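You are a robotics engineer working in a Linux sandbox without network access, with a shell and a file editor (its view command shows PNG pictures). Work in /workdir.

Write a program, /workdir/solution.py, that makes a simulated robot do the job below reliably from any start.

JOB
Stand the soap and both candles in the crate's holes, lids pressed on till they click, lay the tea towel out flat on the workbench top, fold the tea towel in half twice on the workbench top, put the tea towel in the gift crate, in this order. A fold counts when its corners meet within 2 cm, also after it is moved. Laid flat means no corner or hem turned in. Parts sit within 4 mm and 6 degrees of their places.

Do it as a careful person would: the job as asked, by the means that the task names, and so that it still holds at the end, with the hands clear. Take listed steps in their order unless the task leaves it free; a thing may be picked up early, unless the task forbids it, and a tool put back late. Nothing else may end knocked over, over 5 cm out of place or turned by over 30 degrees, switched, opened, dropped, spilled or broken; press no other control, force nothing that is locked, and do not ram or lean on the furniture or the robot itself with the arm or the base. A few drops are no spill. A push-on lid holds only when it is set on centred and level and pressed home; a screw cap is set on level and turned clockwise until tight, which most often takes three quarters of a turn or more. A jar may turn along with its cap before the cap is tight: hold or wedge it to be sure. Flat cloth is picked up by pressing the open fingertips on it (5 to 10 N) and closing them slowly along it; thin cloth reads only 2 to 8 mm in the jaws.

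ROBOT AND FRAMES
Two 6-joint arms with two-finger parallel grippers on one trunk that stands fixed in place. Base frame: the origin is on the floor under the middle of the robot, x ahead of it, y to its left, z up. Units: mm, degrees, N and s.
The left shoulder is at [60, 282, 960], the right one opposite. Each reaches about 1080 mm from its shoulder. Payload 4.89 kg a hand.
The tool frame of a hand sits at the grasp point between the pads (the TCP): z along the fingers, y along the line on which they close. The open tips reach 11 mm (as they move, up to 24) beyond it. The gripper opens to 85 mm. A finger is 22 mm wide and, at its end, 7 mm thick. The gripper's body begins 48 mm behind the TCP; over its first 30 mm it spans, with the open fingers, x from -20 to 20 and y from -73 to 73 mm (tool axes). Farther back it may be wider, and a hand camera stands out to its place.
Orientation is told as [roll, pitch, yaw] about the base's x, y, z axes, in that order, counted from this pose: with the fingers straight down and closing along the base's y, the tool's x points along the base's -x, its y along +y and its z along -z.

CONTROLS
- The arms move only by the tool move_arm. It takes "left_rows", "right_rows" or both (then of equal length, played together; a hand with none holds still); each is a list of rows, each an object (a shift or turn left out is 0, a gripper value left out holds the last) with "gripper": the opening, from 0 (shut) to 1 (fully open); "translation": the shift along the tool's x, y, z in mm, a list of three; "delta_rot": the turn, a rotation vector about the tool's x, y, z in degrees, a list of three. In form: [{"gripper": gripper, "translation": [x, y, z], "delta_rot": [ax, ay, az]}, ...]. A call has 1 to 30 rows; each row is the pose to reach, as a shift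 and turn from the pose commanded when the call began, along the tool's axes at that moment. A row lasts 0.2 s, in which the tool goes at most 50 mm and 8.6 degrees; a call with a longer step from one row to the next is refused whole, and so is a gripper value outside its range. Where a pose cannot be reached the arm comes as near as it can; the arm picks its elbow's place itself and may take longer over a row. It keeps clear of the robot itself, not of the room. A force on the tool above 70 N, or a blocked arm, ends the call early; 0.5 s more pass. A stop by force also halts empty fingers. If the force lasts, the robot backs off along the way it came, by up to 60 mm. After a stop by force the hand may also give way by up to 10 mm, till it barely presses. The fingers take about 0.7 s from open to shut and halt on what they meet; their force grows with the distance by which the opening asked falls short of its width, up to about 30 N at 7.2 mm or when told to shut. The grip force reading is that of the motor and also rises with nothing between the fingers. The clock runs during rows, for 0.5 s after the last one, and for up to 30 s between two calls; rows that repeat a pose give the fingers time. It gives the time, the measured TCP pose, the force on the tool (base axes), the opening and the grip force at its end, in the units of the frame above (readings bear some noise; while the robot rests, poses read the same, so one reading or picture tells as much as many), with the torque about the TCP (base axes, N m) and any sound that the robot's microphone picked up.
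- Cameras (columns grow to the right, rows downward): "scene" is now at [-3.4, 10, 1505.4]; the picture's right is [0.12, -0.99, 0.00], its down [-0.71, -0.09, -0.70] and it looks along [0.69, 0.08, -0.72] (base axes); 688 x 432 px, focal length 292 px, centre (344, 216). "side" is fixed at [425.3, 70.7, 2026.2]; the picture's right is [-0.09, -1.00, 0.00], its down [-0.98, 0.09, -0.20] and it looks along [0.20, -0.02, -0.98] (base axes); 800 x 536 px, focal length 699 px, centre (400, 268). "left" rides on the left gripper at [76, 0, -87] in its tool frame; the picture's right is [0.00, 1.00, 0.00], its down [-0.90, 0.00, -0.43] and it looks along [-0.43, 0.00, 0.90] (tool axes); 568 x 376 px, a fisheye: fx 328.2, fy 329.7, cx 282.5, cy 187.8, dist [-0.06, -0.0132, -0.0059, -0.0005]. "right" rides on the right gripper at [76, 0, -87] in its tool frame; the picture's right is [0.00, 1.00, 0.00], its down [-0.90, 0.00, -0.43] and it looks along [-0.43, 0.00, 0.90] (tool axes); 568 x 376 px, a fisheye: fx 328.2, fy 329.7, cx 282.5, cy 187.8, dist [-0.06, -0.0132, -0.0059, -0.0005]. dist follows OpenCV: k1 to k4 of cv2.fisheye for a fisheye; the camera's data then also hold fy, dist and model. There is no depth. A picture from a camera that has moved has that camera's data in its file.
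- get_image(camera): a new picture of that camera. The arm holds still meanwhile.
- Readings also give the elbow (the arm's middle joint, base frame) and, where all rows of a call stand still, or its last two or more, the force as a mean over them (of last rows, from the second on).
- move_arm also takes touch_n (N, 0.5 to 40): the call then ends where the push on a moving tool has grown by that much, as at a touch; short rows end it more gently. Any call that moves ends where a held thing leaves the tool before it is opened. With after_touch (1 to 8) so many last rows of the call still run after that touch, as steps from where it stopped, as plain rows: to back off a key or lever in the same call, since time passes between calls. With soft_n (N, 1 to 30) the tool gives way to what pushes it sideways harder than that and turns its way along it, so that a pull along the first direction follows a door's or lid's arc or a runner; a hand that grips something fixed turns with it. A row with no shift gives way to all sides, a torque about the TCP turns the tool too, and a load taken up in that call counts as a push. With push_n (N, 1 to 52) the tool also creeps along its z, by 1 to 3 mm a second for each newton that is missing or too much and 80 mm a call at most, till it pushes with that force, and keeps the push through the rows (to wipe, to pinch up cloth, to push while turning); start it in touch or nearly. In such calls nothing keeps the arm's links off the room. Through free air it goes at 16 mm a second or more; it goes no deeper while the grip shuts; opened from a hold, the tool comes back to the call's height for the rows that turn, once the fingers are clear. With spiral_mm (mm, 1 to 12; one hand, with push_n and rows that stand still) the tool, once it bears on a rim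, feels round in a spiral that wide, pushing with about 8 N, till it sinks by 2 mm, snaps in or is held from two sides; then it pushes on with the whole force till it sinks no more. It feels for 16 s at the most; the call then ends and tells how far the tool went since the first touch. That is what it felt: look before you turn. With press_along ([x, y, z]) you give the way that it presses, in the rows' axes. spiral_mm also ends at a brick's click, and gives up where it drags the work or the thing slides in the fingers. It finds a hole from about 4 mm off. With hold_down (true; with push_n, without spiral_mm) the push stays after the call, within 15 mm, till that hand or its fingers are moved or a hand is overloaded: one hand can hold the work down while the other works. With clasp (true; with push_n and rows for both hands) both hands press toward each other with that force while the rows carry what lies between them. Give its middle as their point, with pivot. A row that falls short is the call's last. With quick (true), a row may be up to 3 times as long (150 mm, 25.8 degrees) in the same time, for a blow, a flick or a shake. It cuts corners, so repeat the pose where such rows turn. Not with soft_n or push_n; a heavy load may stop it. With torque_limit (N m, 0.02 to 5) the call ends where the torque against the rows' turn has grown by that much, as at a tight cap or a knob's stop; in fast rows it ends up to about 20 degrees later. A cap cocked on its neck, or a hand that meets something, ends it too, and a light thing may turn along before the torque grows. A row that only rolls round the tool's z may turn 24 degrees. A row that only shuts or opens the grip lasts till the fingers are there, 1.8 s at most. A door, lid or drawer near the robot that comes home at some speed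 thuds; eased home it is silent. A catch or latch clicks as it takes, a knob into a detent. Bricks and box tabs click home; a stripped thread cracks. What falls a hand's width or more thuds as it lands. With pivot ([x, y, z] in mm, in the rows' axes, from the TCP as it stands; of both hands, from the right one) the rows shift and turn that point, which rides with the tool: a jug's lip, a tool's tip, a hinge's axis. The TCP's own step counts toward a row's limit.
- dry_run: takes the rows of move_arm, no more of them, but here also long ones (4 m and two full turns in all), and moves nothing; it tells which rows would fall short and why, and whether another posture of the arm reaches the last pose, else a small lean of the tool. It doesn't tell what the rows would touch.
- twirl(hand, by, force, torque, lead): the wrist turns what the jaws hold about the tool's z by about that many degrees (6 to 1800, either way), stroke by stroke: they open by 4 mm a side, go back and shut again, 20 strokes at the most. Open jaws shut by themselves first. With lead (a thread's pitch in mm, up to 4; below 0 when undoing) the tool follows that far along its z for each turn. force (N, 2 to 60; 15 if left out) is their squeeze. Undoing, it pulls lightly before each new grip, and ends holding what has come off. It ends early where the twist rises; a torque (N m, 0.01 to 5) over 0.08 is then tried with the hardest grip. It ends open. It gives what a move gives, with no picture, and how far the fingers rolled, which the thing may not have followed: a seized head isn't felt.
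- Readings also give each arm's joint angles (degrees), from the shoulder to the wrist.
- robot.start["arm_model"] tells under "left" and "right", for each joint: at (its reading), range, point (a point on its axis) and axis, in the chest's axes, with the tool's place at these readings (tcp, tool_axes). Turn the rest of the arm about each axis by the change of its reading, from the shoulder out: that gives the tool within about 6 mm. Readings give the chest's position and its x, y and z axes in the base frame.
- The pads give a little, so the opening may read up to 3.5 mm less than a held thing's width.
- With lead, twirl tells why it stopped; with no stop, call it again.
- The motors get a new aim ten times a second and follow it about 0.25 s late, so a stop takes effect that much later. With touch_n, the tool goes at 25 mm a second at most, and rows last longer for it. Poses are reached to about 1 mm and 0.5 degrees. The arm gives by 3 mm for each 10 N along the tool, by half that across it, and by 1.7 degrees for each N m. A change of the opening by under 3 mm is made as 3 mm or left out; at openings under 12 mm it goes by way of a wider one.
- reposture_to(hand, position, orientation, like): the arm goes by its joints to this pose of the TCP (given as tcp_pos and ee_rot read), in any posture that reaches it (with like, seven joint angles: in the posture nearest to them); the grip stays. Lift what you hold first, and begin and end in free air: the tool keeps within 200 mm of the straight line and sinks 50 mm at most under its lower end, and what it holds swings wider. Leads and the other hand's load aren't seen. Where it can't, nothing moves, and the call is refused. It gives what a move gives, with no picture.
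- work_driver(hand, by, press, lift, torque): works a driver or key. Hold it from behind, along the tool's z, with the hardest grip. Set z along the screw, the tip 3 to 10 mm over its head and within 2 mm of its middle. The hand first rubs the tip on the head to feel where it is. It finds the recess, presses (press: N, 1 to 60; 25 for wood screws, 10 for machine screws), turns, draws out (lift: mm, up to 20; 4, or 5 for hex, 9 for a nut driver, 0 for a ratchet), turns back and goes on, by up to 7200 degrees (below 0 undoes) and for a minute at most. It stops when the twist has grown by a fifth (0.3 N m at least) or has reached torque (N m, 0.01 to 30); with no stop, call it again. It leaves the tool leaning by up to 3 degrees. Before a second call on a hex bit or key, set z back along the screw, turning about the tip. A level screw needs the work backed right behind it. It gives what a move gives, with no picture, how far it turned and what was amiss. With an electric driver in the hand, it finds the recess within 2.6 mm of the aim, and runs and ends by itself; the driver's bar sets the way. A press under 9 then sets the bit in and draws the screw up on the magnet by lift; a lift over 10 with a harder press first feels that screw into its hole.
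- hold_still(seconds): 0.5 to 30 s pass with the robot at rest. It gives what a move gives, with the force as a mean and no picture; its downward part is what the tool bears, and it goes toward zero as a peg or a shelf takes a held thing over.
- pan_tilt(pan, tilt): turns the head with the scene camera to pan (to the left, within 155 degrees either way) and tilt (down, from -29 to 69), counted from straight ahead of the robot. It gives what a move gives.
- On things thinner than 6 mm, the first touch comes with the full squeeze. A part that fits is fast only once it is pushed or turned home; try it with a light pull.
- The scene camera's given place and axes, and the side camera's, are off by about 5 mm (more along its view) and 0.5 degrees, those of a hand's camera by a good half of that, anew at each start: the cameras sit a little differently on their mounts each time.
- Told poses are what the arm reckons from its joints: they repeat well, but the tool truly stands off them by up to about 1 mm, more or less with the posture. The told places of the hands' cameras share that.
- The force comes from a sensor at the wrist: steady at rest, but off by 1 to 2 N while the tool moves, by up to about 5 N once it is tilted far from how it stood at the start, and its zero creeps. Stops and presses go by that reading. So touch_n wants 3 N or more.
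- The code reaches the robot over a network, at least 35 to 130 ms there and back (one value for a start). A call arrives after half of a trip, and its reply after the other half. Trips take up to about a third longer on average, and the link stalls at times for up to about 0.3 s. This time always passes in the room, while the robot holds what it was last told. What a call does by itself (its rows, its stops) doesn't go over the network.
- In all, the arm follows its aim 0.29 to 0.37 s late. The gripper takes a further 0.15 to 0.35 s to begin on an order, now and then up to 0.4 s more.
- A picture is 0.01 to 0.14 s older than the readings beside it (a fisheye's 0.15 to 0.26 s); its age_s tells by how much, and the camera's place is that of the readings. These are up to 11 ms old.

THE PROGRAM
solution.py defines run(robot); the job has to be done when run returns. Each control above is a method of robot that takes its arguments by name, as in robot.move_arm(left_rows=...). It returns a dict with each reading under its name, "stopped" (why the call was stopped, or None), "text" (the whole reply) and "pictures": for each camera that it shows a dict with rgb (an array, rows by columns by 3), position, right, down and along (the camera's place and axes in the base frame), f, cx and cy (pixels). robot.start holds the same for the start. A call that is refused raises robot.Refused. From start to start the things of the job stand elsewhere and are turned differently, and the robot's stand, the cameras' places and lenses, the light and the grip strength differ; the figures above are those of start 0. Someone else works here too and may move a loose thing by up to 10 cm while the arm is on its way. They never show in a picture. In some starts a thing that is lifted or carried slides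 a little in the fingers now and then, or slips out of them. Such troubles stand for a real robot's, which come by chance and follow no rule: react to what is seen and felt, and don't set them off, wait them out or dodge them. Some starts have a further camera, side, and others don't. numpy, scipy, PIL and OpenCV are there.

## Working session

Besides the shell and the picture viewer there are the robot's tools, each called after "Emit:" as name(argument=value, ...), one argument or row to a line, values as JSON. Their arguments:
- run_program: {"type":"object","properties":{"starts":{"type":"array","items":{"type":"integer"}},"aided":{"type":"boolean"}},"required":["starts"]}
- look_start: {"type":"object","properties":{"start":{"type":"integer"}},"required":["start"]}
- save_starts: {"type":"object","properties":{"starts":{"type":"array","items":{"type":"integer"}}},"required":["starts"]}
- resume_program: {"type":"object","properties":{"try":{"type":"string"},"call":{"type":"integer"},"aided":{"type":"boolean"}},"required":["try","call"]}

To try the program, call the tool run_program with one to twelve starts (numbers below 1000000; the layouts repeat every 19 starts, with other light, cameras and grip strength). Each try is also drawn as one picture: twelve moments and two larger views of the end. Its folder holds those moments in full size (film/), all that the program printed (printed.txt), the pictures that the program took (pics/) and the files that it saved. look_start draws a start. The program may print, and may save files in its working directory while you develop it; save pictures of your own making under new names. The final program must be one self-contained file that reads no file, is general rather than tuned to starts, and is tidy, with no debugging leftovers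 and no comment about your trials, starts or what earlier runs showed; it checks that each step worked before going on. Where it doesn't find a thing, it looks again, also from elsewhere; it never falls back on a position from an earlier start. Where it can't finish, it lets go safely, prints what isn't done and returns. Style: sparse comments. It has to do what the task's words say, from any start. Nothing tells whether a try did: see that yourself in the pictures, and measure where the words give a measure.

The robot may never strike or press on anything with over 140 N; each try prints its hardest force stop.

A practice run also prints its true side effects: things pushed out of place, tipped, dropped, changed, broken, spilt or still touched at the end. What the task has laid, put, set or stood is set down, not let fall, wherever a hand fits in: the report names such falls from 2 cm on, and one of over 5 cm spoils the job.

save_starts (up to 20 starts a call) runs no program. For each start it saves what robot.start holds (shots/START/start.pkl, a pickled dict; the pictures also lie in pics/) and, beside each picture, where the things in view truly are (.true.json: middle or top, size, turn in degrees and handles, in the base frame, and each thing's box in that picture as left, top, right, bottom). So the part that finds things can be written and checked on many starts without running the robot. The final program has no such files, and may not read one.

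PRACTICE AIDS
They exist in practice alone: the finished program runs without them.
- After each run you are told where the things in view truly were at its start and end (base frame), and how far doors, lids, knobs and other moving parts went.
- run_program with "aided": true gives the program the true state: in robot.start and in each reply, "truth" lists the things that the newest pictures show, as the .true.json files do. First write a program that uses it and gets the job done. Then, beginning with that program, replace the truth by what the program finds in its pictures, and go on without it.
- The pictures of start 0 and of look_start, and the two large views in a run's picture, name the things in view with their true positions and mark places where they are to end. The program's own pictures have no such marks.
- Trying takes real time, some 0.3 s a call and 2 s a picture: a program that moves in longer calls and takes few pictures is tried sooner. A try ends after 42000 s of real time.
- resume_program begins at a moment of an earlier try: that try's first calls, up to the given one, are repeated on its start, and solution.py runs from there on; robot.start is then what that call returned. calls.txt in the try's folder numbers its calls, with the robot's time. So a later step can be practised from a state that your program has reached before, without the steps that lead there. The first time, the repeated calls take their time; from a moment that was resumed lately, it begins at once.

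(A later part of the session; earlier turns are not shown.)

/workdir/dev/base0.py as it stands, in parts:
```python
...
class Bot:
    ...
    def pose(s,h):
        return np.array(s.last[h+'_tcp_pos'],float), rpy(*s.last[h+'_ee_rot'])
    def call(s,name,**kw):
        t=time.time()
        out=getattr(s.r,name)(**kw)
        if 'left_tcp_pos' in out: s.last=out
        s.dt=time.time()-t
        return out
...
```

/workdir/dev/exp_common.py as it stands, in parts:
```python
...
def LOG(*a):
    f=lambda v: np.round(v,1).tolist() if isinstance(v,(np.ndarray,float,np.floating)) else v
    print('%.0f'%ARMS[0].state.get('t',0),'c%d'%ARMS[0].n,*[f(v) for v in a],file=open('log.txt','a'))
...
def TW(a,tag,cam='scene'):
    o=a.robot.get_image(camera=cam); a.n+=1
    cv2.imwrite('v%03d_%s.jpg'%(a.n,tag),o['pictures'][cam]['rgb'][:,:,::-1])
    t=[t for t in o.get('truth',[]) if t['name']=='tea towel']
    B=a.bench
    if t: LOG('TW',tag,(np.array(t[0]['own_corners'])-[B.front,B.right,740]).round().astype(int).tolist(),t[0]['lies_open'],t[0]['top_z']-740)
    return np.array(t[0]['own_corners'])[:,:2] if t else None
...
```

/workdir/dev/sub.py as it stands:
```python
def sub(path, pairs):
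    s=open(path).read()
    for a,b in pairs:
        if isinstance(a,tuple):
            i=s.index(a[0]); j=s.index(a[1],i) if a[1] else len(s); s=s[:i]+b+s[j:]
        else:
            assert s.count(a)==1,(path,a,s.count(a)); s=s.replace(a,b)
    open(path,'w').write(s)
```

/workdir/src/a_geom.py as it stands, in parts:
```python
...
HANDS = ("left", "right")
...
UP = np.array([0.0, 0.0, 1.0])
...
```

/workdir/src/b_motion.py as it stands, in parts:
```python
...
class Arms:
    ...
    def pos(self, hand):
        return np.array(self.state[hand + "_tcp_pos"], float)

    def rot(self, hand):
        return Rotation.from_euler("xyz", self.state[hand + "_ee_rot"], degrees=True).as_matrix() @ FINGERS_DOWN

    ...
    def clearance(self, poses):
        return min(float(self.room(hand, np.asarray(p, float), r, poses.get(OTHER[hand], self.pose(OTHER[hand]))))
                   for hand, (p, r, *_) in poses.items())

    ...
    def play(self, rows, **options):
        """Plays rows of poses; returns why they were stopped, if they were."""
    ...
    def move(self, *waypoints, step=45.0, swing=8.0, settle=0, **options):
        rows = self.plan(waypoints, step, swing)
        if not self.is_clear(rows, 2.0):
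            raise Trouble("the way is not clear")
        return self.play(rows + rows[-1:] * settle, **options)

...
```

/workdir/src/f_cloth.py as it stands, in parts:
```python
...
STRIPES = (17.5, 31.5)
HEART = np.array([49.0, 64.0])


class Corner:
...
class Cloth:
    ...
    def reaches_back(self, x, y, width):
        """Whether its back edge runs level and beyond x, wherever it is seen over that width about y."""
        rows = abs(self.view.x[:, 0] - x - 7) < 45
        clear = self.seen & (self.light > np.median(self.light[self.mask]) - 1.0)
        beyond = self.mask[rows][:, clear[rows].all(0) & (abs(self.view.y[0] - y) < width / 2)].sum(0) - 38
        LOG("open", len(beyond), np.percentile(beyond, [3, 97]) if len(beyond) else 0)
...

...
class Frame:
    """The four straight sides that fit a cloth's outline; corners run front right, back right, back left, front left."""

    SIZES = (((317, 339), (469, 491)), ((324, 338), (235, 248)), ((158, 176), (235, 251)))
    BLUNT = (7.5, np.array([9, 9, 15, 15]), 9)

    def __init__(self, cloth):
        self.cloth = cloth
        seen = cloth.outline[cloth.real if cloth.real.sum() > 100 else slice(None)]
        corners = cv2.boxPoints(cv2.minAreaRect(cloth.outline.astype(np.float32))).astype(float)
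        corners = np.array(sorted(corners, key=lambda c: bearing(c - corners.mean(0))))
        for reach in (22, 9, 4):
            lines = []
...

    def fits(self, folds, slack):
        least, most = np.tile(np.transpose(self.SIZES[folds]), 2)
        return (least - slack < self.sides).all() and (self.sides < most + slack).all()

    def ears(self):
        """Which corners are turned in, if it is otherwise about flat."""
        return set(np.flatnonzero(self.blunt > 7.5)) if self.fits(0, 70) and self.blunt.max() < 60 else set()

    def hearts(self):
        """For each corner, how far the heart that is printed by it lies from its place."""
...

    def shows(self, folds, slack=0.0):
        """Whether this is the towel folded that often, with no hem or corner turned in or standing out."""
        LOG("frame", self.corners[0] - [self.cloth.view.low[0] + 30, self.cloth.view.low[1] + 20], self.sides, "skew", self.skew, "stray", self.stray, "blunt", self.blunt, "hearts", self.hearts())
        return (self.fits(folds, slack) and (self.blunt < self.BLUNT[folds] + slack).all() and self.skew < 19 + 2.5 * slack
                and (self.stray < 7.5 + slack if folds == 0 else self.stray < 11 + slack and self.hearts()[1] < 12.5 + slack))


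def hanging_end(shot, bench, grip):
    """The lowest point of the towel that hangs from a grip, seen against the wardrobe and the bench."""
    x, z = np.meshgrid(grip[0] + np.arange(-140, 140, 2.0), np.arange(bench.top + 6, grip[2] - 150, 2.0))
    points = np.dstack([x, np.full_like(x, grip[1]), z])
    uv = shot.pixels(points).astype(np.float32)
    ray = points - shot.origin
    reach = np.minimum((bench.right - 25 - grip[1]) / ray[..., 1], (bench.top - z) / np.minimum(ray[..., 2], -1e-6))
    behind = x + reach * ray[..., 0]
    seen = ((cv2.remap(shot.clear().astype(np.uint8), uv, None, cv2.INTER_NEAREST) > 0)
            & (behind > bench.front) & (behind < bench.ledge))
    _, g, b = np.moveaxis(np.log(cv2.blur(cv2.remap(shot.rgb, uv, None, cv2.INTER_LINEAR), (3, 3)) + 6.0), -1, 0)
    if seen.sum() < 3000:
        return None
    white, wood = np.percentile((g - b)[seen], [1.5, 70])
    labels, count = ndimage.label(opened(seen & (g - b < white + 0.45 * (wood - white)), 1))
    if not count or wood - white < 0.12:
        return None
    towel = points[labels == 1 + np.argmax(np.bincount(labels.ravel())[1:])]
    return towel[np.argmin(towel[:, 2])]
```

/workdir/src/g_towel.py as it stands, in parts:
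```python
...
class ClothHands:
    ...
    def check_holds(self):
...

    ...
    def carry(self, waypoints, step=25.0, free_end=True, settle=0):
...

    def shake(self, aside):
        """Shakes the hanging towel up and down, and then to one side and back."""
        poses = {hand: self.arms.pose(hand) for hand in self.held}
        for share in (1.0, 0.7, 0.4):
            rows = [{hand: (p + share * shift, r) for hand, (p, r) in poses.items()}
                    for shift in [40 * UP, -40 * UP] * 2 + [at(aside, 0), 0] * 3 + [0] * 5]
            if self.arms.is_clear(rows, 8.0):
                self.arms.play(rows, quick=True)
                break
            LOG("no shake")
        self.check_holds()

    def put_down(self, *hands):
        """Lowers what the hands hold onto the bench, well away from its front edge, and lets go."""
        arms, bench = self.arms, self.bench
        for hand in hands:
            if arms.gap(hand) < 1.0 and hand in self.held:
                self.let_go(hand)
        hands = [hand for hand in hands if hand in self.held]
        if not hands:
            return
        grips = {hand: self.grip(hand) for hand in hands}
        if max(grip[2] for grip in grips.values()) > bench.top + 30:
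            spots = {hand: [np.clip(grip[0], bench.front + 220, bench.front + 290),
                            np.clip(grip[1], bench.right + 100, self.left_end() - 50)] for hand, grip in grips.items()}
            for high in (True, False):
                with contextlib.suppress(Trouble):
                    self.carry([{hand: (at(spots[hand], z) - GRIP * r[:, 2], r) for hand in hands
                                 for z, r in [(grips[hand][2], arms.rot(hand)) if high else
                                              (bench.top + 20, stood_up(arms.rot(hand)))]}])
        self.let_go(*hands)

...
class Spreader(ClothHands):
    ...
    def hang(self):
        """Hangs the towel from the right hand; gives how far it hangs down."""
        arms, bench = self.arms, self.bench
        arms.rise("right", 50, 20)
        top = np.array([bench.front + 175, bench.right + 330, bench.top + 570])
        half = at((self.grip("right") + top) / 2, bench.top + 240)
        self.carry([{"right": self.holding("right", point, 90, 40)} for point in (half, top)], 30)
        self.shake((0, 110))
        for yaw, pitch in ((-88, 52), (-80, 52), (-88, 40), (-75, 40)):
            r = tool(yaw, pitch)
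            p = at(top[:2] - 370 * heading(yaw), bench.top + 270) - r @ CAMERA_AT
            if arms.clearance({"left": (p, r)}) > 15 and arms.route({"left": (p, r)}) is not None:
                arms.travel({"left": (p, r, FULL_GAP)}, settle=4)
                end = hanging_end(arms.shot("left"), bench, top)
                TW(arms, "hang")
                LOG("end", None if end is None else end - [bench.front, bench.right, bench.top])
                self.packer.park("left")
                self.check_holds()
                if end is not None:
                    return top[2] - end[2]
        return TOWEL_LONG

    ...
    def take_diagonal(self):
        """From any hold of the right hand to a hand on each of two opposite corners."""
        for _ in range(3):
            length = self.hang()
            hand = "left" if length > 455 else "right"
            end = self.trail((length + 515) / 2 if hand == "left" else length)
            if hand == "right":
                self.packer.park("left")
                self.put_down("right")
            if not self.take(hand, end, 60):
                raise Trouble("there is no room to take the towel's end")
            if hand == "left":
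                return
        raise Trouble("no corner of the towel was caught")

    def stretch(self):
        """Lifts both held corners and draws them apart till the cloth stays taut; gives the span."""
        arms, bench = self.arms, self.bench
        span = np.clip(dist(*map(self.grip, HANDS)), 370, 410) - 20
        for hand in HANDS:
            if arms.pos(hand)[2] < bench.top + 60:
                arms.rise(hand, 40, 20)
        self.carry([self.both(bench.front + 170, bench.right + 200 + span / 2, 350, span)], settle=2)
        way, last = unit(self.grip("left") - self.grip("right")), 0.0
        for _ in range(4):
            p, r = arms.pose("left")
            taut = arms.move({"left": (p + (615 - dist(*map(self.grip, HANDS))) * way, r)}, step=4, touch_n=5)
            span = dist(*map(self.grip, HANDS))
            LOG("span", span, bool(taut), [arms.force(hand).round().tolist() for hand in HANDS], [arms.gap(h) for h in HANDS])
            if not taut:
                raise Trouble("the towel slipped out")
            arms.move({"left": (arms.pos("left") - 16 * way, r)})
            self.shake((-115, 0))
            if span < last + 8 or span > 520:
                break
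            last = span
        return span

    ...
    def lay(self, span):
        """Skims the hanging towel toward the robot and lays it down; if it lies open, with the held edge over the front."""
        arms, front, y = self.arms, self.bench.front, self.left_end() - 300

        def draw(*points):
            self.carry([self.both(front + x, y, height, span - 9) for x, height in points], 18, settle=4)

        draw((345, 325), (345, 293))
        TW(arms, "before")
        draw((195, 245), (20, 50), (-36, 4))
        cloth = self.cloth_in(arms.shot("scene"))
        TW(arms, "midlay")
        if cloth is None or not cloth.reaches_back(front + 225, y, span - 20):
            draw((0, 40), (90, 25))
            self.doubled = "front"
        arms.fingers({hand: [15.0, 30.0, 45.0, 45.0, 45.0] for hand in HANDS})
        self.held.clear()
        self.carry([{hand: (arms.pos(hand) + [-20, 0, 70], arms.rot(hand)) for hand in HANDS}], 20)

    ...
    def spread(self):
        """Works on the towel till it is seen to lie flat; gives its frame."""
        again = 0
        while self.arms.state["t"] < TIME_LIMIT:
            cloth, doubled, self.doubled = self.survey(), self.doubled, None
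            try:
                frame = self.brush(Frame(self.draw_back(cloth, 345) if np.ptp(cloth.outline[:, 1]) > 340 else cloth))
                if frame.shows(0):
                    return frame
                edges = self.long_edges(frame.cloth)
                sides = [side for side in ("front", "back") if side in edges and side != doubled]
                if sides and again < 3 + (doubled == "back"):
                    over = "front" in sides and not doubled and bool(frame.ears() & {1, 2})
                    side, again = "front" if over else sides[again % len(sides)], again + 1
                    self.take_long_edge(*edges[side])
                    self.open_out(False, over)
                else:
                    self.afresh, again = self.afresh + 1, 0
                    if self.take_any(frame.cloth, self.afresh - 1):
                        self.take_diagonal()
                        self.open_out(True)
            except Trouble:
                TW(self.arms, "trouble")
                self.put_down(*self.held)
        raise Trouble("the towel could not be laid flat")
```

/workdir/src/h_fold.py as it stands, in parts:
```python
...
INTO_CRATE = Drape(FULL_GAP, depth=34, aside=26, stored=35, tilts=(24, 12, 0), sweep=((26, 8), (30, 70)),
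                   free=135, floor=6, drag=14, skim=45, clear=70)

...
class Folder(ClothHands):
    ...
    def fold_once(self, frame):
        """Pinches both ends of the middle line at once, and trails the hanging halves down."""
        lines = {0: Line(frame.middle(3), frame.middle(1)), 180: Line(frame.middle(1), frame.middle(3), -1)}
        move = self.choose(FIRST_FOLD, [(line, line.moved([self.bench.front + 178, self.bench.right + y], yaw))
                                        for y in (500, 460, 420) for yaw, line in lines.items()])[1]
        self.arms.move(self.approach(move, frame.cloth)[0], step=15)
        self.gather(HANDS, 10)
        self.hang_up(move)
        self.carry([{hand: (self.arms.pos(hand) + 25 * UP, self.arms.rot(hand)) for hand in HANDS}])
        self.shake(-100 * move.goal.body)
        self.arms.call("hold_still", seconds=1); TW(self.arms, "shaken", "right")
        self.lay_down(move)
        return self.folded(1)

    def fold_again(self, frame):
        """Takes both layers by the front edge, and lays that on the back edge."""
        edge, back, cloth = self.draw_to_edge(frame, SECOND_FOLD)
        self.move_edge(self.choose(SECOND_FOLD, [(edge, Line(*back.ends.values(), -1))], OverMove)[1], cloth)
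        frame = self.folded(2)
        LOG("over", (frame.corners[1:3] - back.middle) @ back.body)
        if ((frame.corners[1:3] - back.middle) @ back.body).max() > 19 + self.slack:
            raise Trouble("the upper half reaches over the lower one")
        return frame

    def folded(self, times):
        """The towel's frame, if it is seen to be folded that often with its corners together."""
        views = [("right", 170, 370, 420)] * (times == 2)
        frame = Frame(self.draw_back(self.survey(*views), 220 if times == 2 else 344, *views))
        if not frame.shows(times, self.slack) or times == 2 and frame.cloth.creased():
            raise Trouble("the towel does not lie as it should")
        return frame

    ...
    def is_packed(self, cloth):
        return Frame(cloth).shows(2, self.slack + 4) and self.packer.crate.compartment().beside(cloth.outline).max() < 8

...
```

```bash
cd /workdir; cat dev/exp_common.py; cat dev/story.py; ls runs; python3 dev/story.py 064 | cut -c1-900
```

```text
import time
ARMS=[]
def LOG(*a):
    f=lambda v: np.round(v,1).tolist() if isinstance(v,(np.ndarray,float,np.floating)) else v
    print('%.0f'%ARMS[0].state.get('t',0),'c%d'%ARMS[0].n,*[f(v) for v in a],file=open('log.txt','a'))
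_init=Trouble.__init__
def _logged(self,*a): _init(self,*a); LOG('TROUBLE',*a)
Trouble.__init__=_logged
class XArms(Arms):
    dt=0;n=0
    def __init__(self,robot): super().__init__(robot); ARMS.append(self)
    def call(self,name,**kw):
        t=time.time(); o=super().call(name,**kw); self.dt=time.time()-t
        self.n=getattr(self,'n',0)+1
        return o
    def shot(self,camera):
        sh=super().shot(camera)
        self.n+=1; self.k=self.n
        import pickle
        pickle.dump((sh,getattr(self,'bench',None)),open('shot%03d.pkl'%self.k,'wb')) if 0 else pickle.dump(dict(sh=dict(sh.__dict__),bench=self.bench and (self.bench.front,self.bench.right)),open('shot%03d.pkl'%self.k,'wb'))
        return sh
    def show(s,tag,hs=HANDS):
        o=s.state
        print(tag,'t',o.get('t'),'real %.0f'%s.dt,('STOP '+o['stopped'][:70]) if o.get('stopped') else '',*[(h[0],o[h+'_tcp_pos'],o[h+'_wrist_force'],o[h+'_finger_gap']) for h in hs],flush=True)
    def tw(s,cam='scene',tag=''):
        o=s.robot.get_image(camera=cam)
        t=[t for t in o['truth'] if t['name']=='tea towel']
        if t: print('   towel',tag,str(t[0]['own_corners']).replace('.0',''),t[0]['lies_open'],t[0]['top_z'],flush=True)
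        return np.array(t[0]['own_corners']) if t else None
def setup(robot):
    a=XArms(robot)
    T=robot.start.get('truth') or []
    if not any(t['name']=='workbench top' for t in T): T=robot.get_image(camera='scene')['truth']
    b=[t for t in T if t['name']=='workbench top'][0]
    a.bench=Bench(b['top'][0]-229.5,b['top'][1]-590,740.0)
    a.truth=T
    return a
def lean_for(a,hand,p,yaws,pitches=(0,10,-10,20,-20,30,-30,40,-40,50),margin=15,alone=True):
    for pt in pitches:
        for y in yaws:
            if a.clearance({hand:(p,tool(y,pt))},alone)>margin: return y,pt
    raise Trouble('no lean %s %s %s'%(hand,p,yaws))
def tcp_for(xy,z,R,gap):
    """TCP so that the tips' lowest edge is at xy,z"""
    x=R[:,0]; e=-11*x*np.clip(x[2]/0.15,-1,1)
    return at(xy,z)-tip_reach(gap)*R[:,2]-e
def pinch(a,hand,xy,R,g=55,push=7,pics=True,n=8):
    p=tcp_for(xy,743,R,g)
    a.move({hand:(p+[0,0,60],R,g)})
    if pics: a.tw(hand)
    a.move({hand:(p,R,g)},step=20)
    a.fingers({hand:[g]*3+list(np.linspace(g,0,n+1)[1:])},push_n=push); a.show('pinched',[hand])
    if pics: a.tw(hand)
CAM_AT=np.array([76.0,0,-87]); CAM_AX=np.array([-0.4307,0,0.9025])
def look_pose(target,d,yaw,pitch):
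    R=tool(yaw,pitch); return np.asarray(target,float)-R@(CAM_AT+d*CAM_AX),R
def thing(T,name): return [t for t in T if t['name']==name and 'centre' in t]
def TW(a,tag,cam='scene'):
    o=a.robot.get_image(camera=cam); a.n+=1
    cv2.imwrite('v%03d_%s.jpg'%(a.n,tag),o['pictures'][cam]['rgb'][:,:,::-1])
    t=[t for t in o.get('truth',[]) if t['name']=='tea towel']
    B=a.bench
    if t: LOG('TW',tag,(np.array(t[0]['own_corners'])-[B.front,B.right,740]).round().astype(int).tolist(),t[0]['lies_open'],t[0]['top_z']-740)
    return np.array(t[0]['own_corners'])[:,:2] if t else None
def keep(a,P,**kw):
    import pickle
    return dict(bench=(float(a.bench.front),float(a.bench.right)),crate=np.round([*P.crate.xy,P.crate.yaw],1).tolist(),mounts={h:m.round(2).tolist() for h,m in a.mounts.items()},**kw)
def guarded(f):
    def run(robot):
        try: f(robot)
        except Exception as e:
            import traceback
            LOG('CRASH',repr(e)[:200],' '.join('%s:%d'%(q.name,q.lineno) for q in traceback.extract_tb(e.__traceback__)))
    return run
def restore(robot,st,n=0):
    a=XArms(robot); a.n=n; a.bench=Bench(*st['bench'],740.0); a.mounts={h:np.array(m) for h,m in st['mounts'].items()}
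    P=Packer(a); P.crate=Crate(st['crate'][:2],st['crate'][2]); a.bench.loose=P.crate.walls()
    return a,P
import sys,re,glob,ast,numpy as np
def cs(l): return np.array(ast.literal_eval(l[l.index('[['):l.index(']]')+2]),float)
for d in sorted(glob.glob('/workdir/runs/%s_start*'%sys.argv[1])):
    L=open(d+'/log.txt').read().splitlines(); out=[]; on=False; span=0; t=None
    for i,l in enumerate(L):
        w=l.split(' ',3)+['']
        if w[2]=='STATE': on=True
        if not on: continue
        if ' TW hang' in l:
            c=cs(l); out.append('\n    %s %s H%.0f'%(w[0],w[1],np.linalg.norm(c-[175,330,570],axis=1).min()))
        if ' TW trail' in l: t=cs(l)
        if w[2]=='lowest':
            p=ast.literal_eval(l[l.index('['):l.index(']')+1]); e=np.linalg.norm(t[:,:2]-p,axis=1)[t[:,2]<25]
            out.append('%s%.0f'%('t' if 'True' in l else 'n',e.min() if len(e) else 999))
        if w[2]=='span' and (i+1==len(L) or L[i+1].split()[2]!='span'): out.append('S%.0f'%float(w[3].split()[0]))
        if w[2]=='apex': out.append('X')
        if ' TW before' in l:
            c=cs(l); z=np.sort(c[:,2]); out.append('L%s(%d,%d,%d,%d)'%(w[1],*z))
        if w[2]=='open':
            out.append('o'+w[3].replace(' ','').replace('.0',''))
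        if w[2]=='frame':
            s=ast.literal_eval(re.findall(r'\[[^\]]*\]',l)[1]); v=[0,float(l.split("stray ")[1].split()[0]),np.max(ast.literal_eval(l.split("blunt ")[1].split(" hearts")[0]))]
            if s[1]>400 and s[0]>270: out.append('F%s:%.0f/%.0f,%.0f,%.0f'%(w[1],min(s[0],s[2]),min(s[1],s[3]),v[1],v[2]))
        if w[2]=='line': out.append('FOLD')
        if w[2]=='TROUBLE': out.append('!'+w[3][:28].replace('the ','').replace(' ','_'))
    print(d[-2:],' '.join(out))
002_start0
003_start2
004_start2
005_start2
006_start14
006_start2
006_start7
007_start7
008_start7
009_start0
009_start17
009_start8
010_start4
011_start4
012_start20
012_start21
012_start23
012_start32
012_start36
013_start13
013_start17
013_start22
013_start28
013_start30
013_start34
014_start13
014_start17
014_start39
014_start44
014_start48
014_start52
014_start57
014_start78
015_start0
015_start14
015_start17
015_start2
015_start4
015_start7
015_start8
016_start0
016_start11
016_start13
016_start14
016_start17
016_start2
016_start4
016_start8
017_start14
018_start0
019_start0
019_start11
019_start14
019_start17
019_start4
019_start8
020_start14
021_start14
022_start14
023_start14
024_start14
025_start14
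026_start14
027_start14
028_start14
029_start14
030_start14
031_start0
031_start1
031_start10
031_start11
031_start2
031_start3
031_start4
031_start5
031_start6
031_start7
031_start8
031_start9
032_start10
032_start11
032_start12
032_start13
032_start14
032_start15
032_start16
032_start17
032_start18
032_start7
032_start8
032_start9
033_start14
034_start14
035_start14
036_start14
037_start14
038_start14
039_start14
040_start14
041_start14
042_start14
043_start9
044_start18
045_start18
046_start18
047_start18
048_start17
049_start14
050_start14
051_start14
052_start19
052_start20
052_start21
052_start22
052_start23
052_start24
052_start25
052_start26
052_start27
052_start28
052_start29
052_start30
053_start14
054_start14
055_start21
055_start22
055_start25
055_start29
055_start31
055_start32
055_start33
055_start34
055_start35
055_start36
055_start37
055_start38
056_start33
057_start33
058_start33
059_start33
060_start33
061_start33
062_start33
063_start33
064_start40
064_start41
064_start42
064_start43
064_start45
064_start46
064_start47
064_start49
064_start50
064_start51
064_start54
064_start55
40 
    236 c115 H30 n44 n40 n42 S527 X S439 Lc170(13,21,278,286) o248[18,25] Fc189:329/477,3,4 FOLD FOLD FOLD 
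    770 c325 H29 n4 n3 n6 S556 X S435 Lc380(24,34,280,306) o242[20,26] Fc408:327/474,3,4 FOLD FOLD FOLD 
    1361 c561 H27 t2 S568 X S402 Lc603(24,26,278,298) o200[17,26] !towel_could_not_be_laid_ !time_is_up
41 
    215 c114 H33 t40 S502 X S427 Lc157(18,19,277,286) o286[9,15] Fc185:329/478,3,4 FOLD FOLD !towel_does_not_lie_as_it !towel_does_not_lie_as_it 
    559 c271 H113 n3 n3 n3 S459 X S497 X S474 Lc354(51,214,276,288) o345[-38,-17] 
    862 c388 H27 t1 S494 X S445 Lc431(29,240,284,284) o307[-38,-0.2] 
    1015 c452 H21 t1 S565 X S441 Lc494(20,93,285,291) o302[-22,14] !towel_slipped_out 
    1214 c530 H34 t37 !towel_is_not_where_it_wa 
    1291 c561 H129 t47 S450 X S483 Lc604(73,170,181,276) o354[-38,-29] !towel_could_not_be_laid_ !time_is_up
42 
    207 c104 H31 n1 n5 n6 S494 X S412 Lc161(16,17,276,305) o271[6,18] Fc208:325/451,14,8 !towel_is_not_where_it_wa Fc233:328/453,6,6 S463 Lc265(5,12,280,289) o336[10,16] Fc284:328/475,4,4 FOLD !stopped_in_row_3_(left_hand) !there_is_no_room_to_carry_th !stopped_in_row_11_(left_hand Fc302:311/424,88,39 !towel_does_not_lie_as_it Fc337:310/422,88,38 !towel_slipped_out 
    801 c375 H36 t65 S527 X S459 Lc416(20,88,212,278) o330[-38,16] S463 Lc450(10,14,284,287) o336[5,13] Fc478:329/477,3,4 FOLD !stopped_in_row_4_(left_hand) Fc498:323/411,37,9 !towel_does_not_lie_as_it Fc521:322/411,36,8 S457 Lc544(6,21,279,279) o328[15,20] Fc563:329/477,3,4 FOLD !towel_does_not_lie_as_it !towel_does_not_lie_as_it !time_is_up
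43 
    230 c118 H107 n31 n6 n27 S416 X S403 Lc175(49,276,277,283) o260[-38,-38] 
    429 c196 H98 t2 S490 X S476 Lc239(41,96,199,276) o352[-38,-15.5] S466 Lc273(13,15,291,302) o339[-9,9] S460 Lc307(10,14,282,291) o333[-6,11] S471 Lc339(13,14,289,301) o346[-8,10] 
    844 c363 H30 t12 S449 X S452 Lc408(41,264,274,308) o321[-38,-11] 
    1010 c429 H20 t2 S521 X S443 Lc470(37,209,287,288) o310[-38,-8] 
    1162 c492 H75 n2 n2 n22 S419 X S444 Lc549(54,265,272,280) o311[-38,-38] 
    1372 c573 H16 t47 S442 X S445 Lc616(51,261,270,297) o315[-38,-22] !towel_could_not_be_laid_ !time_is_up
45 
    247 c117 H34 n34 n33 n40 S510 X S429 Lc176(18,18,277,286) o255[11,20] Fc204:328/478,3,4 FOLD !towel_slipped_out Fc223:330/440,12,9 !towel_does_not_lie_as_it Fc246:330/440,11,8 S474 Lc267(5,18,261,278) o319[15,24] Fc286:328/476,3,5 FOLD FOLD !towel_does_not_lie_as_it !towel_does_not_lie_as_it 
    896 c394 H20 n115 n115 t110 S492 X S360 Lc452(1,70,152,275) o171[-38,-31.1] 
    1134 c483 H94 t3 
    1196 c506 H28 n1 n1 t9 S559 X S446 Lc561(22,26,274,279) o279[21,25] Fc580:328/474,6,4 FOLD FOLD !towel_does_not_lie_as_it !towel_does_not_lie_as_it !time_is_up
46 
    242 c123 H34 t3 S537 X S430 Lc164(20,25,278,300) o295[13,20] Fc192:328/477,2,4 FOLD FOLD FOLD
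47 
    221 c114 H37 n1 n1 n6 S476 X S430 Lc171(22,22,277,293) o287[19,31] Fc199:326/480,3,5 FOLD FOLD !upper_half_reaches_over_ !towel_does_not_lie_as_it 
    610 c283 H14 t3 S564 X S450 Lc327(1,20,275,293) o313[42,50] Fc355:328/479,3,3 FOLD !towel_does_not_lie_as_it !towel_does_not_lie_as_it 
    903 c418 H169 n4 n4 n6 
    1006 c454 H36 n182 n175 n122 
    1117 c490 H150 t4 !no_corner_of_towel_was_c 
    1198 c528 H33 n18 t46 S538 X S445 Lc576(23,25,276,287) o308[34.2,42] Fc595:329/475,3,4 FOLD FOLD !upper_half_reaches_over_ !towel_does_not_lie_as_it !time_is_up
49 
    264 c131 H30 n18 n23 t75 S417 X S462 Lc190(34,188,218,254) o270[-38,-25] 
    491 c214 H7 n5 n2 n1 S532 X S444 Lc269(22,92,276,298) o240[-25,6.8] S466 Lc307(10,14,281,287) o276[5,11] Fc354:326/480,3,13 !towel_slipped_out 
    958 c401 H30 n9 n9 n16 S550 X S444 Lc457(18,19,274,285) o240[11,21] Fc494:326/480,3,6 FOLD FOLD !towel_does_not_lie_as_it !towel_does_not_lie_as_it !towel_could_not_be_laid_ !time_is_up
50 
    224 c115 H36 t1 
    290 c139 H27 t7 S541 X S441 Lc182(17,23,276,294) o295[10.8,18] Fc201:328/476,4,5 FOLD FOLD FOLD 
    760 c336 H25 t1 S551 X S447 Lc377(16,22,275,288) o301[12,20] Fc405:328/476,3,4 FOLD FOLD FOLD 
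    1247 c540 H53 t6 
    1302 c561 H83 n46 t62 
    1384 c590 H98 t3 S461 X S476 Lc639(88,157,190,277) o348[-38,-38] !towel_could_not_be_laid_ !time_is_up
51 
    230 c116 H33 n45 n47 t3 S540 X S411 Lc172(15,21,280,289) o285[21,27] Fc200:326/477,3,3 FOLD FOLD FOLD
54 
    202 c105 H19 t1 
    273 c128 H9 t14 S511 X S415 Lc172(28,212,275,280) o275[-38,10] 
    467 c204 H28 t0 S553 X S441 Lc245(15,20,275,295) o311[2,23] Fc273:326/480,3,4 FOLD !towel_does_not_lie_as_it !towel_does_not_lie_as_it 
    873 c381 H167 t3 
    928 c403 H20 n21 t31 S554 X S448 Lc451(16,52,280,296) o317[8,24] Fc479:327/477,3,4 FOLD !towel_does_not_lie_as_it !towel_does_not_lie_as_it 
    1364 c588 H13 n59 n52 n64 
    1475 c624 H74 n3 n43 t1 S470 X S424 Lc683(22,87,279,291) o289[-11,20] !towel_could_not_be_laid_ !time_is_up
55 
    251 c120 H38 t2 
    315 c142 H23 t3 S527 X S543 X S525 X !hands_are_not_on_a_long_ 
    538 c237 H29 n2 n2 n4 S484 X S349 Lc294(36,191,237,289) o165[-38,-13] 
    750 c318 H133 t74 S430 !towel_shows_a_long_edge S562 X S377 Lc394(20,52,280,281) o197[10,18] Fc432:325/401,11,17 
    1052 c444 H29 t3 S526 X S375 Lc485(19,34,277,301) o199[9,16] Fc529:324/418,14,21 
    1287 c539 H5 t6 S582 X S450 Lc583(18,24,275,288) o293[14,22] !towel_could_not_be_laid_ !time_is_up
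```

```bash
cd /workdir; cat dev/folds.py; python3 dev/folds.py 064 | cut -c1-330; nproc; free -g
```

```text
import sys,re,glob,ast,numpy as np,itertools
def cs(l): return np.array(ast.literal_eval(l[l.index('[['):l.index(']]')+2]),float)
for d in sorted(glob.glob('/workdir/runs/%s_start*'%sys.argv[1])):
    L=open(d+'/log.txt').read().splitlines(); on=False; last=None; fr=''; seen=0
    for i,l in enumerate(L):
        w=l.split(' ',3)+['']
        if ' TW survey' in l or ' TW packed' in l: last=l
        p=lambda a,b,n=2:(c[a]-c[b])[:n].astype(int).tolist()
        if w[2]=='frame':
            fr=re.sub(r'\.\d','',w[3][w[3].index(']')+2:]).replace(', ',',').replace('skew ','').replace('stray ','').replace('blunt ','').replace('hearts ','')
            fr=re.sub(r',\w+,\w+\]$',']',fr)
            if on and not seen:
                c=cs(last)
                print('    ',last.split()[1],last.split()[3][0],str([p(0,1),p(3,2),p(0,3)]).replace(' ',''),'top',last.split()[-1][:-2],fr)
        if w[2]=='line': seen=0
        if w[2]=='line' and not on:
            on=True; c=cs(last); print(d[-2:],w[0],w[1],w[3].replace(' ',''))
        if on and ' TW hung' in l: hung=l
        if on and ' TW shaken' in l:
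            o=[]
            for x in (hung,l): c=cs(x); o.append(str([p(0,1,3),p(3,2,3)]).replace(' ',''))
            print('       hung',*o)
        if on and w[2] in('TROUBLE','over') and not seen: print('      ',w[1],w[2],w[3][:70]); seen=w[2]=='TROUBLE'
        if w[2]=='STATE': on=False
40 436 c189 180(0,180)(-10,10)(36,35,(-10,20))
       hung [[4,-15,8],[-10,-11,10]] [[4,-13,8],[-11,-17,11]]
     c215 s [[3,-1],[2,-3],[327,2]] top 8 [332,237,329,240] 4 3 [3,3,1,1] [1,5]
     c246 s [[2,-1],[8,-2],[1,-3]] top 15 [164,240,164,242] 3 3 [3,0,1,1] [5,5]
       c246 over [5.8, 9.0]
     c258 s [[-2,1],[-7,3],[-2,4]] top 13 [163,241,166,241] 2 2 [2,2,2,1] [5,6]
     c295 p [[-2,1],[-2,2],[0,0]] top 26 [152,241,147,241] 5 4 [3,2,1,2] [2,7]
40 992 c408 180(0,180)(-10,10)(36,35,(-10,20))
       hung [[-14,14,-8],[-9,4,-9]] [[-19,15,-9],[-9,2,-10]]
     c452 s [[-12,1],[-6,-2],[-329,5]] top 17 [335,237,329,239] 2 4 [5,3,1,1] [4,5]
     c483 s [[-10,0],[-7,-3],[0,6]] top 14 [169,237,164,243] 3 2 [4,2,0,2] [5,7]
       c483 over [7.0, 6.0]
     c495 s [[9,0],[7,3],[0,-6]] top 13 [161,241,171,239] 2 2 [0,0,3,3] [3,7]
     c532 p [[3,1],[7,1],[-7,-2]] top 32 [153,246,139,232] 1 4 [1,4,3,1] [6,7]
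41 386 c185 179(0,180)(-10,10)(36,35,(-10,20))
       hung [[10,-4,10],[-2,-12,6]] [[8,-12,10],[-2,-14,7]]
     c211 s [[6,2],[6,-4],[326,2]] top 11 [336,237,330,241] 2 4 [7,4,1,1] [3,6]
     c242 s [[4,2],[16,-6],[-4,-10]] top 18 [174,246,160,240] 9 3 [4,5,3,0] [7,14]
       c242 TROUBLE the towel does not lie as it should
42 615 c284 180(0,180)(-10,10)(36,35,(-10,20))
       c294 TROUBLE stopped in row 3 (left hand): the held thing left the tool; the comman
42 1047 c478 180(0,180)(-10,10)(36,35,(-10,20))
       c488 TROUBLE stopped in row 4 (left hand): the held thing left the tool; the comman
42 1222 c563 -180(0,180)(-10,10)(36,35,(-10,20))
       hung [[-2,-18,3],[-4,-8,5]] [[-4,-26,2],[-2,-18,4]]
     c616 s [[12,-4],[10,-26],[328,0]] top 17 [338,239,322,245] 2 11 [11,4,3,4] [5,7]
       c616 TROUBLE the towel does not lie as it should
45 474 c204 180(0,180)(-10,10)(36,35,(-10,20))
       c215 TROUBLE the towel slipped out
45 656 c286 -180(0,180)(-10,10)(36,35,(-10,20))
       hung [[2,-5,7],[8,-2,6]] [[0,-5,7],[8,-2,6]]
     c321 s [[6,1],[6,-11],[326,-7]] top 27 [332,239,325,238] 0 4 [6,4,0,0] [0,5]
     c352 s [[4,1],[166,-138],[-4,-6]] top 40 [167,241,161,242] 2 6 [9,4,2,2] [5,6]
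       c352 over [-0.4, 7.5]
     c364 s [[-6,-2],[-168,133],[2,6]] top 38 [160,241,168,240] 3 7 [0,2,5,3] [6,23]
       c364 TROUBLE the towel does not lie as it should
45 1396 c580 -180(0,180)(-10,10)(36,35,(-10,20))
       hung [[12,30,-7],[6,6,-6]] [[12,31,-5],[6,2,-7]]
     c606 s [[14,3],[10,-4],[326,7]] top 20 [337,240,329,236] 4 7 [5,7,2,9] [3,5]
     c637 s [[10,8],[-32,-8],[24,-3]] top 30 [172,248,162,238] 0 7 [3,11,4,1] [8,20]
       c637 TROUBLE the towel does not lie as it should
46 413 c192 180(0,180)(-10,10)(36,35,(-10,20))
       hung [[0,-4,-1],[-4,-12,6]] [[0,-4,1],[4,-16,8]]
     c227 s [[2,-4],[2,-6],[326,-8]] top 12 [332,240,329,240] 1 3 [4,2,1,1] [1,5]
     c258 s [[2,-2],[8,-4],[-4,0]] top 13 [170,241,165,241] 4 3 [4,1,0,2] [4,9]
       c258 over [9.0, 7.3]
     c270 s [[0,2],[-10,4],[6,0]] top 13 [166,240,167,240] 2 2 [0,2,3,1] [3,8]
     c307 p [[-2,0],[-8,2],[2,0]] top 20 [162,240,162,236] 1 2 [1,3,1,2] [1,6]
47 435 c199 179(0,180)(-10,10)(36,35,(-10,20))
       hung [[12,-4,15],[4,-6,5]] [[16,-6,18],[0,-8,7]]
     c225 s [[10,6],[10,-4],[324,6]] top 18 [337,237,332,241] 0 6 [7,6,8,1] [5,8]
     c256 s [[8,2],[8,-8],[-4,4]] top 25 [171,242,166,241] 7 7 [4,2,2,2] [3,9]
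       c256 over [4.4, 31.2]
       c256 TROUBLE the upper half reaches over the lower one
47 775 c355 -179(0,180)(-10,10)(36,35,(-10,20))
       hung [[4,22,-7],[18,20,-6]] [[2,16,-6],[14,20,-3]]
     c390 s [[0,-2],[-4,10],[326,-16]] top 21 [330,240,323,234] 7 11 [4,4,1,16] [2,3]
       c390 TROUBLE the towel does not lie as it should
47 1368 c595 -180(0,180)(-10,10)(36,35,(-10,20))
       hung [[-4,-16,2],[0,-26,12]] [[-10,-4,4],[-2,-30,13]]
     c621 s [[-2,-2],[-8,8],[-318,-8]] top 25 [329,239,329,241] 1 3 [3,4,2,1] [1,5]
     c652 s [[8,-2],[6,0],[4,6]] top 20 [167,236,163,243] 1 4 [2,1,2,3] [5,6]
       c652 over [34.5, 14.8]
       c652 TROUBLE the upper half reaches over the lower one
49 1191 c494 -1(180,0)(10,-10)(36,35,(20,-10))
       hung [[-8,-6,7],[-14,-2,1]] [[-6,-6,8],[-14,-4,1]]
     c546 s [[-6,-2],[-6,-6],[-326,0]] top 10 [335,242,330,239] 0 5 [4,7,1,0] [3,4]
     c577 s [[16,0],[-18,-10],[34,18]] top 24 [177,248,161,240] 4 11 [4,15,2,1] [8,14]
       c577 TROUBLE the towel does not lie as it should
50 436 c201 0(180,0)(10,0)(36,35,(20,0))
       hung [[4,12,-4],[8,10,-7]] [[5,18,-2],[10,14,-8]]
     c227 s [[3,4],[2,0],[326,4]] top 12 [331,240,329,240] 1 4 [4,4,2,0] [1,3]
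     c258 s [[3,4],[-14,0],[13,-2]] top 17 [167,239,162,241] 0 4 [3,5,0,2] [5,5]
       c258 over [13.0, 7.5]
     c270 s [[-3,-4],[14,0],[-13,2]] top 16 [164,239,165,242] 0 3 [1,2,2,5] [5,6]
     c307 p [[1,0],[1,-4],[-1,4]] top 31 [149,243,130,242] 12 4 [5,3,3,3] [1,4]
50 926 c405 1(180,0)(10,0)(36,35,(20,0))
       hung [[-9,4,8],[-2,-24,-2]] [[-10,4,8],[-4,-26,-4]]
     c431 s [[-4,-2],[-8,-6],[-324,0]] top 16 [333,241,330,240] 5 5 [2,6,2,1] [3,5]
     c462 s [[18,-2],[-5,-4],[6,6]] top 25 [165,241,165,240] 0 5 [3,5,0,2] [5,10]
       c462 over [5.6, 7.9]
     c474 s [[-18,2],[5,4],[-7,-6]] top 23 [164,239,166,242] 0 3 [1,1,2,5] [6,9]
     c511 p [[-12,-2],[2,6],[-14,-6]] top 28 [144,244,160,235] 7 4 [0,2,4,4] [6,7]
51 444 c200 -1(180,0)(10,-10)(36,35,(20,-10))
       hung [[0,-2,10],[8,-8,7]] [[4,0,11],[4,-7,7]]
     c226 s [[2,2],[4,-1],[326,2]] top 8 [332,238,329,240] 0 2 [3,3,0,1] [1,7]
     c257 s [[2,2],[10,1],[-6,-2]] top 15 [171,239,162,243] 2 3 [4,4,1,1] [5,7]
       c257 over [8.2, 7.9]
     c269 s [[-2,-2],[-10,0],[4,2]] top 14 [164,241,168,238] 1 3 [0,0,3,3] [4,6]
     c306 p [[-4,-2],[-4,2],[4,-1]] top 20 [162,241,168,235] 0 2 [0,0,2,1] [1,11]
54 642 c273 180(0,180)(-30,20)(12,35,(-30,30))
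       hung [[-30,-30,15],[-18,-10,4]] [[-30,-32,17],[-22,-10,4]]
     c326 s [[-18,8],[-18,-8],[-326,14]] top 28 [339,241,334,233] 4 7 [8,9,1,10] [9,11]
       c326 TROUBLE the towel does not lie as it should
54 1134 c479 -178(0,180)(-30,20)(12,35,(-30,30))
       hung [[-34,8,26],[-18,-14,4]] [[-30,4,22],[-18,-14,4]]
     c532 s [[-18,20],[-18,-2],[-322,22]] top 15 [331,239,332,239] 1 4 [5,3,1,5] [9,18]
       c532 TROUBLE the towel does not lie as it should
2
               total        used        free      shared  buff/cache   available
Mem:               3           0           3           0           0           3
Swap:              0           0           0
```

```bash
cd /workdir; cp -r src src_064; cd dev; export PYTHONPATH=.:$PYTHONPATH; cat > ed.py <<'EOF'
from sub import sub
sub('../src/h_fold.py',[
('''        self.carry([{hand: (self.arms.pos(hand) + 25 * UP, self.arms.rot(hand)) for hand in HANDS}])
        self.shake(-100 * move.goal.body)
        self.arms.call("hold_still", seconds=1); TW(self.arms, "shaken", "right")
''',''),
(('        frame = self.folded(2)\n        LOG("over"','\n    def folded'),'        return self.folded(2)\n'),
('free=135, floor=6, drag=14, skim=45, clear=70','free=116, floor=6, drag=28, skim=14, clear=89'),
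('Frame(cloth).shows(2, self.slack + 4)','Frame(cloth).shows(PACKED, self.slack + 4)'),
])
sub('../src/f_cloth.py',[
('HEART = np.array([49.0, 64.0])\n','HEART = np.array([49.0, 64.0])\nFLAT, HALVED, QUARTERED, PACKED = range(4)\n'),
('((158, 176), (235, 251)))','((158, 176), (235, 251)), ((144, 176), (235, 251)))'),
('np.array([9, 9, 15, 15]), 9)','np.array([9, 9, 15, 15]), 9, 9)'),
('def fits(self, folds, slack):\n        least, most = np.tile(np.transpose(self.SIZES[folds]), 2)','def fits(self, stage, slack):\n        least, most = np.tile(np.transpose(self.SIZES[stage]), 2)'),
('self.fits(0, 70)','self.fits(FLAT, 70)'),
('def shows(self, folds, slack=0.0):\n        """Whether this is the towel folded that often,','def shows(self, stage, slack=0.0):\n        """Whether this is the towel at that stage,'),
(('        return (self.fits(folds, slack)','\n\ndef hanging_end'),'''        neat = self.stray < 7.5 if stage == FLAT else self.stray < 11 + slack and self.hearts()[1] < 12.5 + slack
        return neat and self.fits(stage, slack) and (self.blunt < self.BLUNT[stage] + slack).all() and self.skew < 19 + 2.5 * slack
'''),
])
sub('../src/g_towel.py',[
('reaches_back(front + 225','reaches_back(front + 210'),
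('length > 455','length > 490'),
('frame.shows(0)','frame.shows(FLAT)'),
(('    def shake(self, aside):','    def put_down'),'''    def shake(self, *swings):
        """Shakes the hanging towel, a few times out and back in each of these ways."""
        poses = {hand: self.arms.pose(hand) for hand in self.held}
        swings = [{hand: (p + swing, r) for hand, (p, r) in poses.items()} for swing in swings]
        rows = [row for swing in swings if self.arms.clearance(swing) > 8 for row in [swing, poses] * 3]
        LOG("shake", len(rows))
        self.arms.play(rows + [poses] * 5, quick=True)
        self.check_holds()

'''),
('self.shake((0, 110))','self.shake((-110, 0, 0), (0, -110, 0))'),
('self.shake((-115, 0))','self.shake((0, 0, 70), (-115, 0, 0))'),
])
EOF
python3 ed.py; cd ..; grep -n "folded(\|times" src/*.py; cat dev/f2.py | head -120; cat dev/par.sh
```

```text
src/g_towel.py:175:        """Shakes the hanging towel, a few times out and back in each of these ways."""
src/h_fold.py:228:        return self.folded(1)
src/h_fold.py:234:        return self.folded(2)
src/h_fold.py:236:    def folded(self, times):
src/h_fold.py:238:        views = [("right", 170, 370, 420)] * (times == 2)
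src/h_fold.py:239:        frame = Frame(self.draw_back(self.survey(*views), 220 if times == 2 else 344, *views))
src/h_fold.py:240:        if not frame.shows(times, self.slack) or times == 2 and frame.cloth.creased():
src/h_fold.py:278:            frame = self.folded(2)
src/z_main.py:33:                    frame = folder.folded(folds)
from fake import *
import traceback,time
class FF:
    def __init__(s,B,x0,y0,dx,dy):
        o=np.array([B.front+x0,B.right+y0]); s.corners=o+np.array([[0,0],[dx,0],[dx,dy],[0,dy]]); s.cloth=type('C',(),dict(print_middle=lambda c:[0,1],middle=[0,0],edges_in=lambda c,e:np.ones(9,bool)))(); s.sides=np.array([dx,dy,dx,dy],float)
    yaw=Frame.yaw
    middle=Frame.middle
    def shows(s,*a): return True
    def edges_in(s,e): return np.ones(9,bool)
def step(name,f,out,a):
    a.least=1e9; t=time.time()
    try: f(); out.append('%s %.0f(%.0fs)'%(name,a.least,time.time()-t))
    except Exception as e: out.append('%s FAIL %s @%s'%(name,str(e)[:30],' '.join('%s:%d'%(q.name,q.lineno) for q in traceback.extract_tb(e.__traceback__)[2:-1])))
which=sys.argv[2].split(',') if len(sys.argv)>2 else os.environ.get('STEPS','edge,lay,wipe,f1,f2,crate').split(',')
for s in range(int(sys.argv[1]),19,2):
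    B=true_bench(s); a=FA(B); P=Packer(a); P.crate=true_crate(s); P.filled={k:[True]*len(v) for k,v in P.filled.items()}
    P.left_limit=lambda:B.right+986
    home=P.crate; pend=[]; out=[]; g['LOG']=lambda *v:None
    def lac():
        if pend: P.crate=pend.pop()
        assert a.look('left',at(P.crate.xy,766),330,0); B.loose=P.crate.walls()+P.packed(); return type('S',(),{'hand':'left'})
    real=P.slide_crate
    def slide(goal,w): pend[:]=[goal,P.crate]; real(goal,w); pend.clear()
    P.slide_crate=slide; P.look_at_crate=lac; B.loose=P.crate.walls()+P.packed()
    of=a.fingers
    def fing(gaps,**o):
        of(gaps,**o)
        if pend and gaps.get('left')==[0.0]*3: a.state['left_finger_gap']=6
    a.fingers=fing
    step('room',lambda:(P.park('right'),P.make_room(640)),out,a)
    S=Spreader(a,P); F=Folder(a,P); logs=[]
    g['LOG']=lambda *v:logs.append(v)
    le=S.left_end()-B.right; y0=le-300-239
    cs=[Corner(np.array([B.front+16,B.right+y0]),heading(45),heading(0),heading(90)),Corner(np.array([B.front+16,B.right+y0+478]),heading(-45),heading(0),heading(-90))]
    FC.view=type('V',(),dict(x=np.full(9000,B.front+215),y=np.full(9000,B.right+le-300))); FC.mask=FC.seen=np.ones(9000,bool); FC.corner_near=lambda s,xy,w:min(s.corners,key=lambda c:dist(c.tip,xy))
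    S.cloth_in=lambda sh:FC(cs)
    FC.reaches_back=lambda *a:False
    if 'trail' in which:
        for turn in (0,180):
            e=Corner(np.array([B.front+175,B.right+270]),heading(-90)); FC.end_toward=lambda s,w,n:e
            S.held={'right':turn}; P.park('left'); a.put('right',*S.holding('right',[B.front+175,B.right+330,800],90,0)); S.look_closer=lambda h,c:c
            S.carry([{'right':S.holding('right',[B.front+175,B.right+330,z],90,40)} for z in (980,1310)],30)
            step('trail',lambda:S.trail(515),out,a)
            step('take',lambda:S.take('left',e,60) or 1/0,out,a); S.held.clear()
            for h in HANDS: a.put(h,np.array([B.front-70,SIDE[h]*330,1060.]),tool())
    if 'edge' in which:
        step('survey',lambda:S.survey(),out,a)
        step('edge',lambda:S.take_long_edge(*cs),out,a)
        a.taut=[464,464]
        step('lay',lambda:S.lay(S.stretch()),out,a); S.held.clear()
    if 'over' in which:
        step('edge',lambda:S.take_long_edge(*cs),out,a)
        a.taut=[464,464]
        step('over',lambda:S.turn_over(S.stretch()),out,a); S.held.clear()
        bf=FF(B,16,y0,326,478); bf.blunt=np.full(4,28.); bf.ears=lambda:{0,1,2,3}; g['Frame']=lambda c:c
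        n0=len(logs); T0=Trouble.__init__; tr=[]
        Trouble.__init__=lambda s,*m:(tr.append(m),T0(s,*m))[1]
        step('brush',lambda:S.brush(bf),out,a); Trouble.__init__=T0; out.append(str(len(tr)))
    if 'wipe' in which:
        step('wipe',lambda:(S.survey(),S.wipe({h:(np.array([B.front+225,B.right+y]),np.array([B.front+320,B.right+y])) for h,y in(('right',y0+23),('left',y0+455))})),out,a)
    fr=FF(B,16,y0,326,478); F.cloth_in=lambda sh:fr; F.draw_back=lambda c,*a:c; fr.cloth.creased=lambda:False; g['Frame']=lambda c:c
    F.folded=lambda k:FF(B,130,300,168,239)
    if 'f1' in which: step('f1',lambda:(F.survey(),F.fold_once(fr)),out,a); F.held.clear()
    ys=[v for v in logs if v[0]=='line']
    Y=float(os.environ.get('Y',500))
    fr=FF(B,14,Y-239,330,239)
    ow=F.wipe
    def wp(st):
        ow(st); fr.corners=fr.corners+np.mean([e-s for s,e in st.values()],0)
    F.wipe=wp
    if 'f2' in which: step('f2',lambda:(F.survey(),F.fold_again(fr)),out,a); F.held.clear()
    yy=max(Y-120+B.right,F.handy_y())-B.right
    fr=FF(B,130,yy-120,168,239)
    if 'turn' in which: step('turn',lambda:(F.survey(('right',170,370,420)),F.turn_round(fr)),out,a)
    if os.environ.get('T'): fr=FF(B,41,F.handy_y()-B.right-120,168,239)
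    if 'crate' in which: step('crate',lambda:(F.survey(('right',170,370,420)),F.put_in_crate(fr),P.park('right'),P.park('left')),out,a)
    if 'out' in which:
        room=P.crate.compartment(); cl=type('C',(),{})(); cl.mask=np.ones((70,70),bool); cl.points=np.tile(room.xy,(700,1))
        F.look_closer=lambda h,c:c
        step('out',lambda:(P.look_at_crate(),a.look('left',at(room.xy,746),360,gap=0.) or 1/0,F.take_out(cl)),out,a)
    step('home',lambda:(P.slide_crate(home,10),P.park('left')),out,a)
    out.append(str(logs.count(("no shake",))))
    info=[v for v in logs if v[0] in("line","bring","turn")]
    print('%2d'%s,round(B.front),round(B.right),' '.join(out),str([v[1:] if v[0]=='bring' else (v[1],v[3],v[4]) for v in info]).replace('array','').replace(' ','').replace("'",''),flush=True)
export OMP_NUM_THREADS=1 OPENBLAS_NUM_THREADS=1; (timeout 500 python3 $1 0 > /tmp/a0.txt 2>&1 &  timeout 500 python3 $1 1 > /tmp/a1.txt 2>&1; wait); cat /tmp/a0.txt /tmp/a1.txt | sort | cut -c1-260
```

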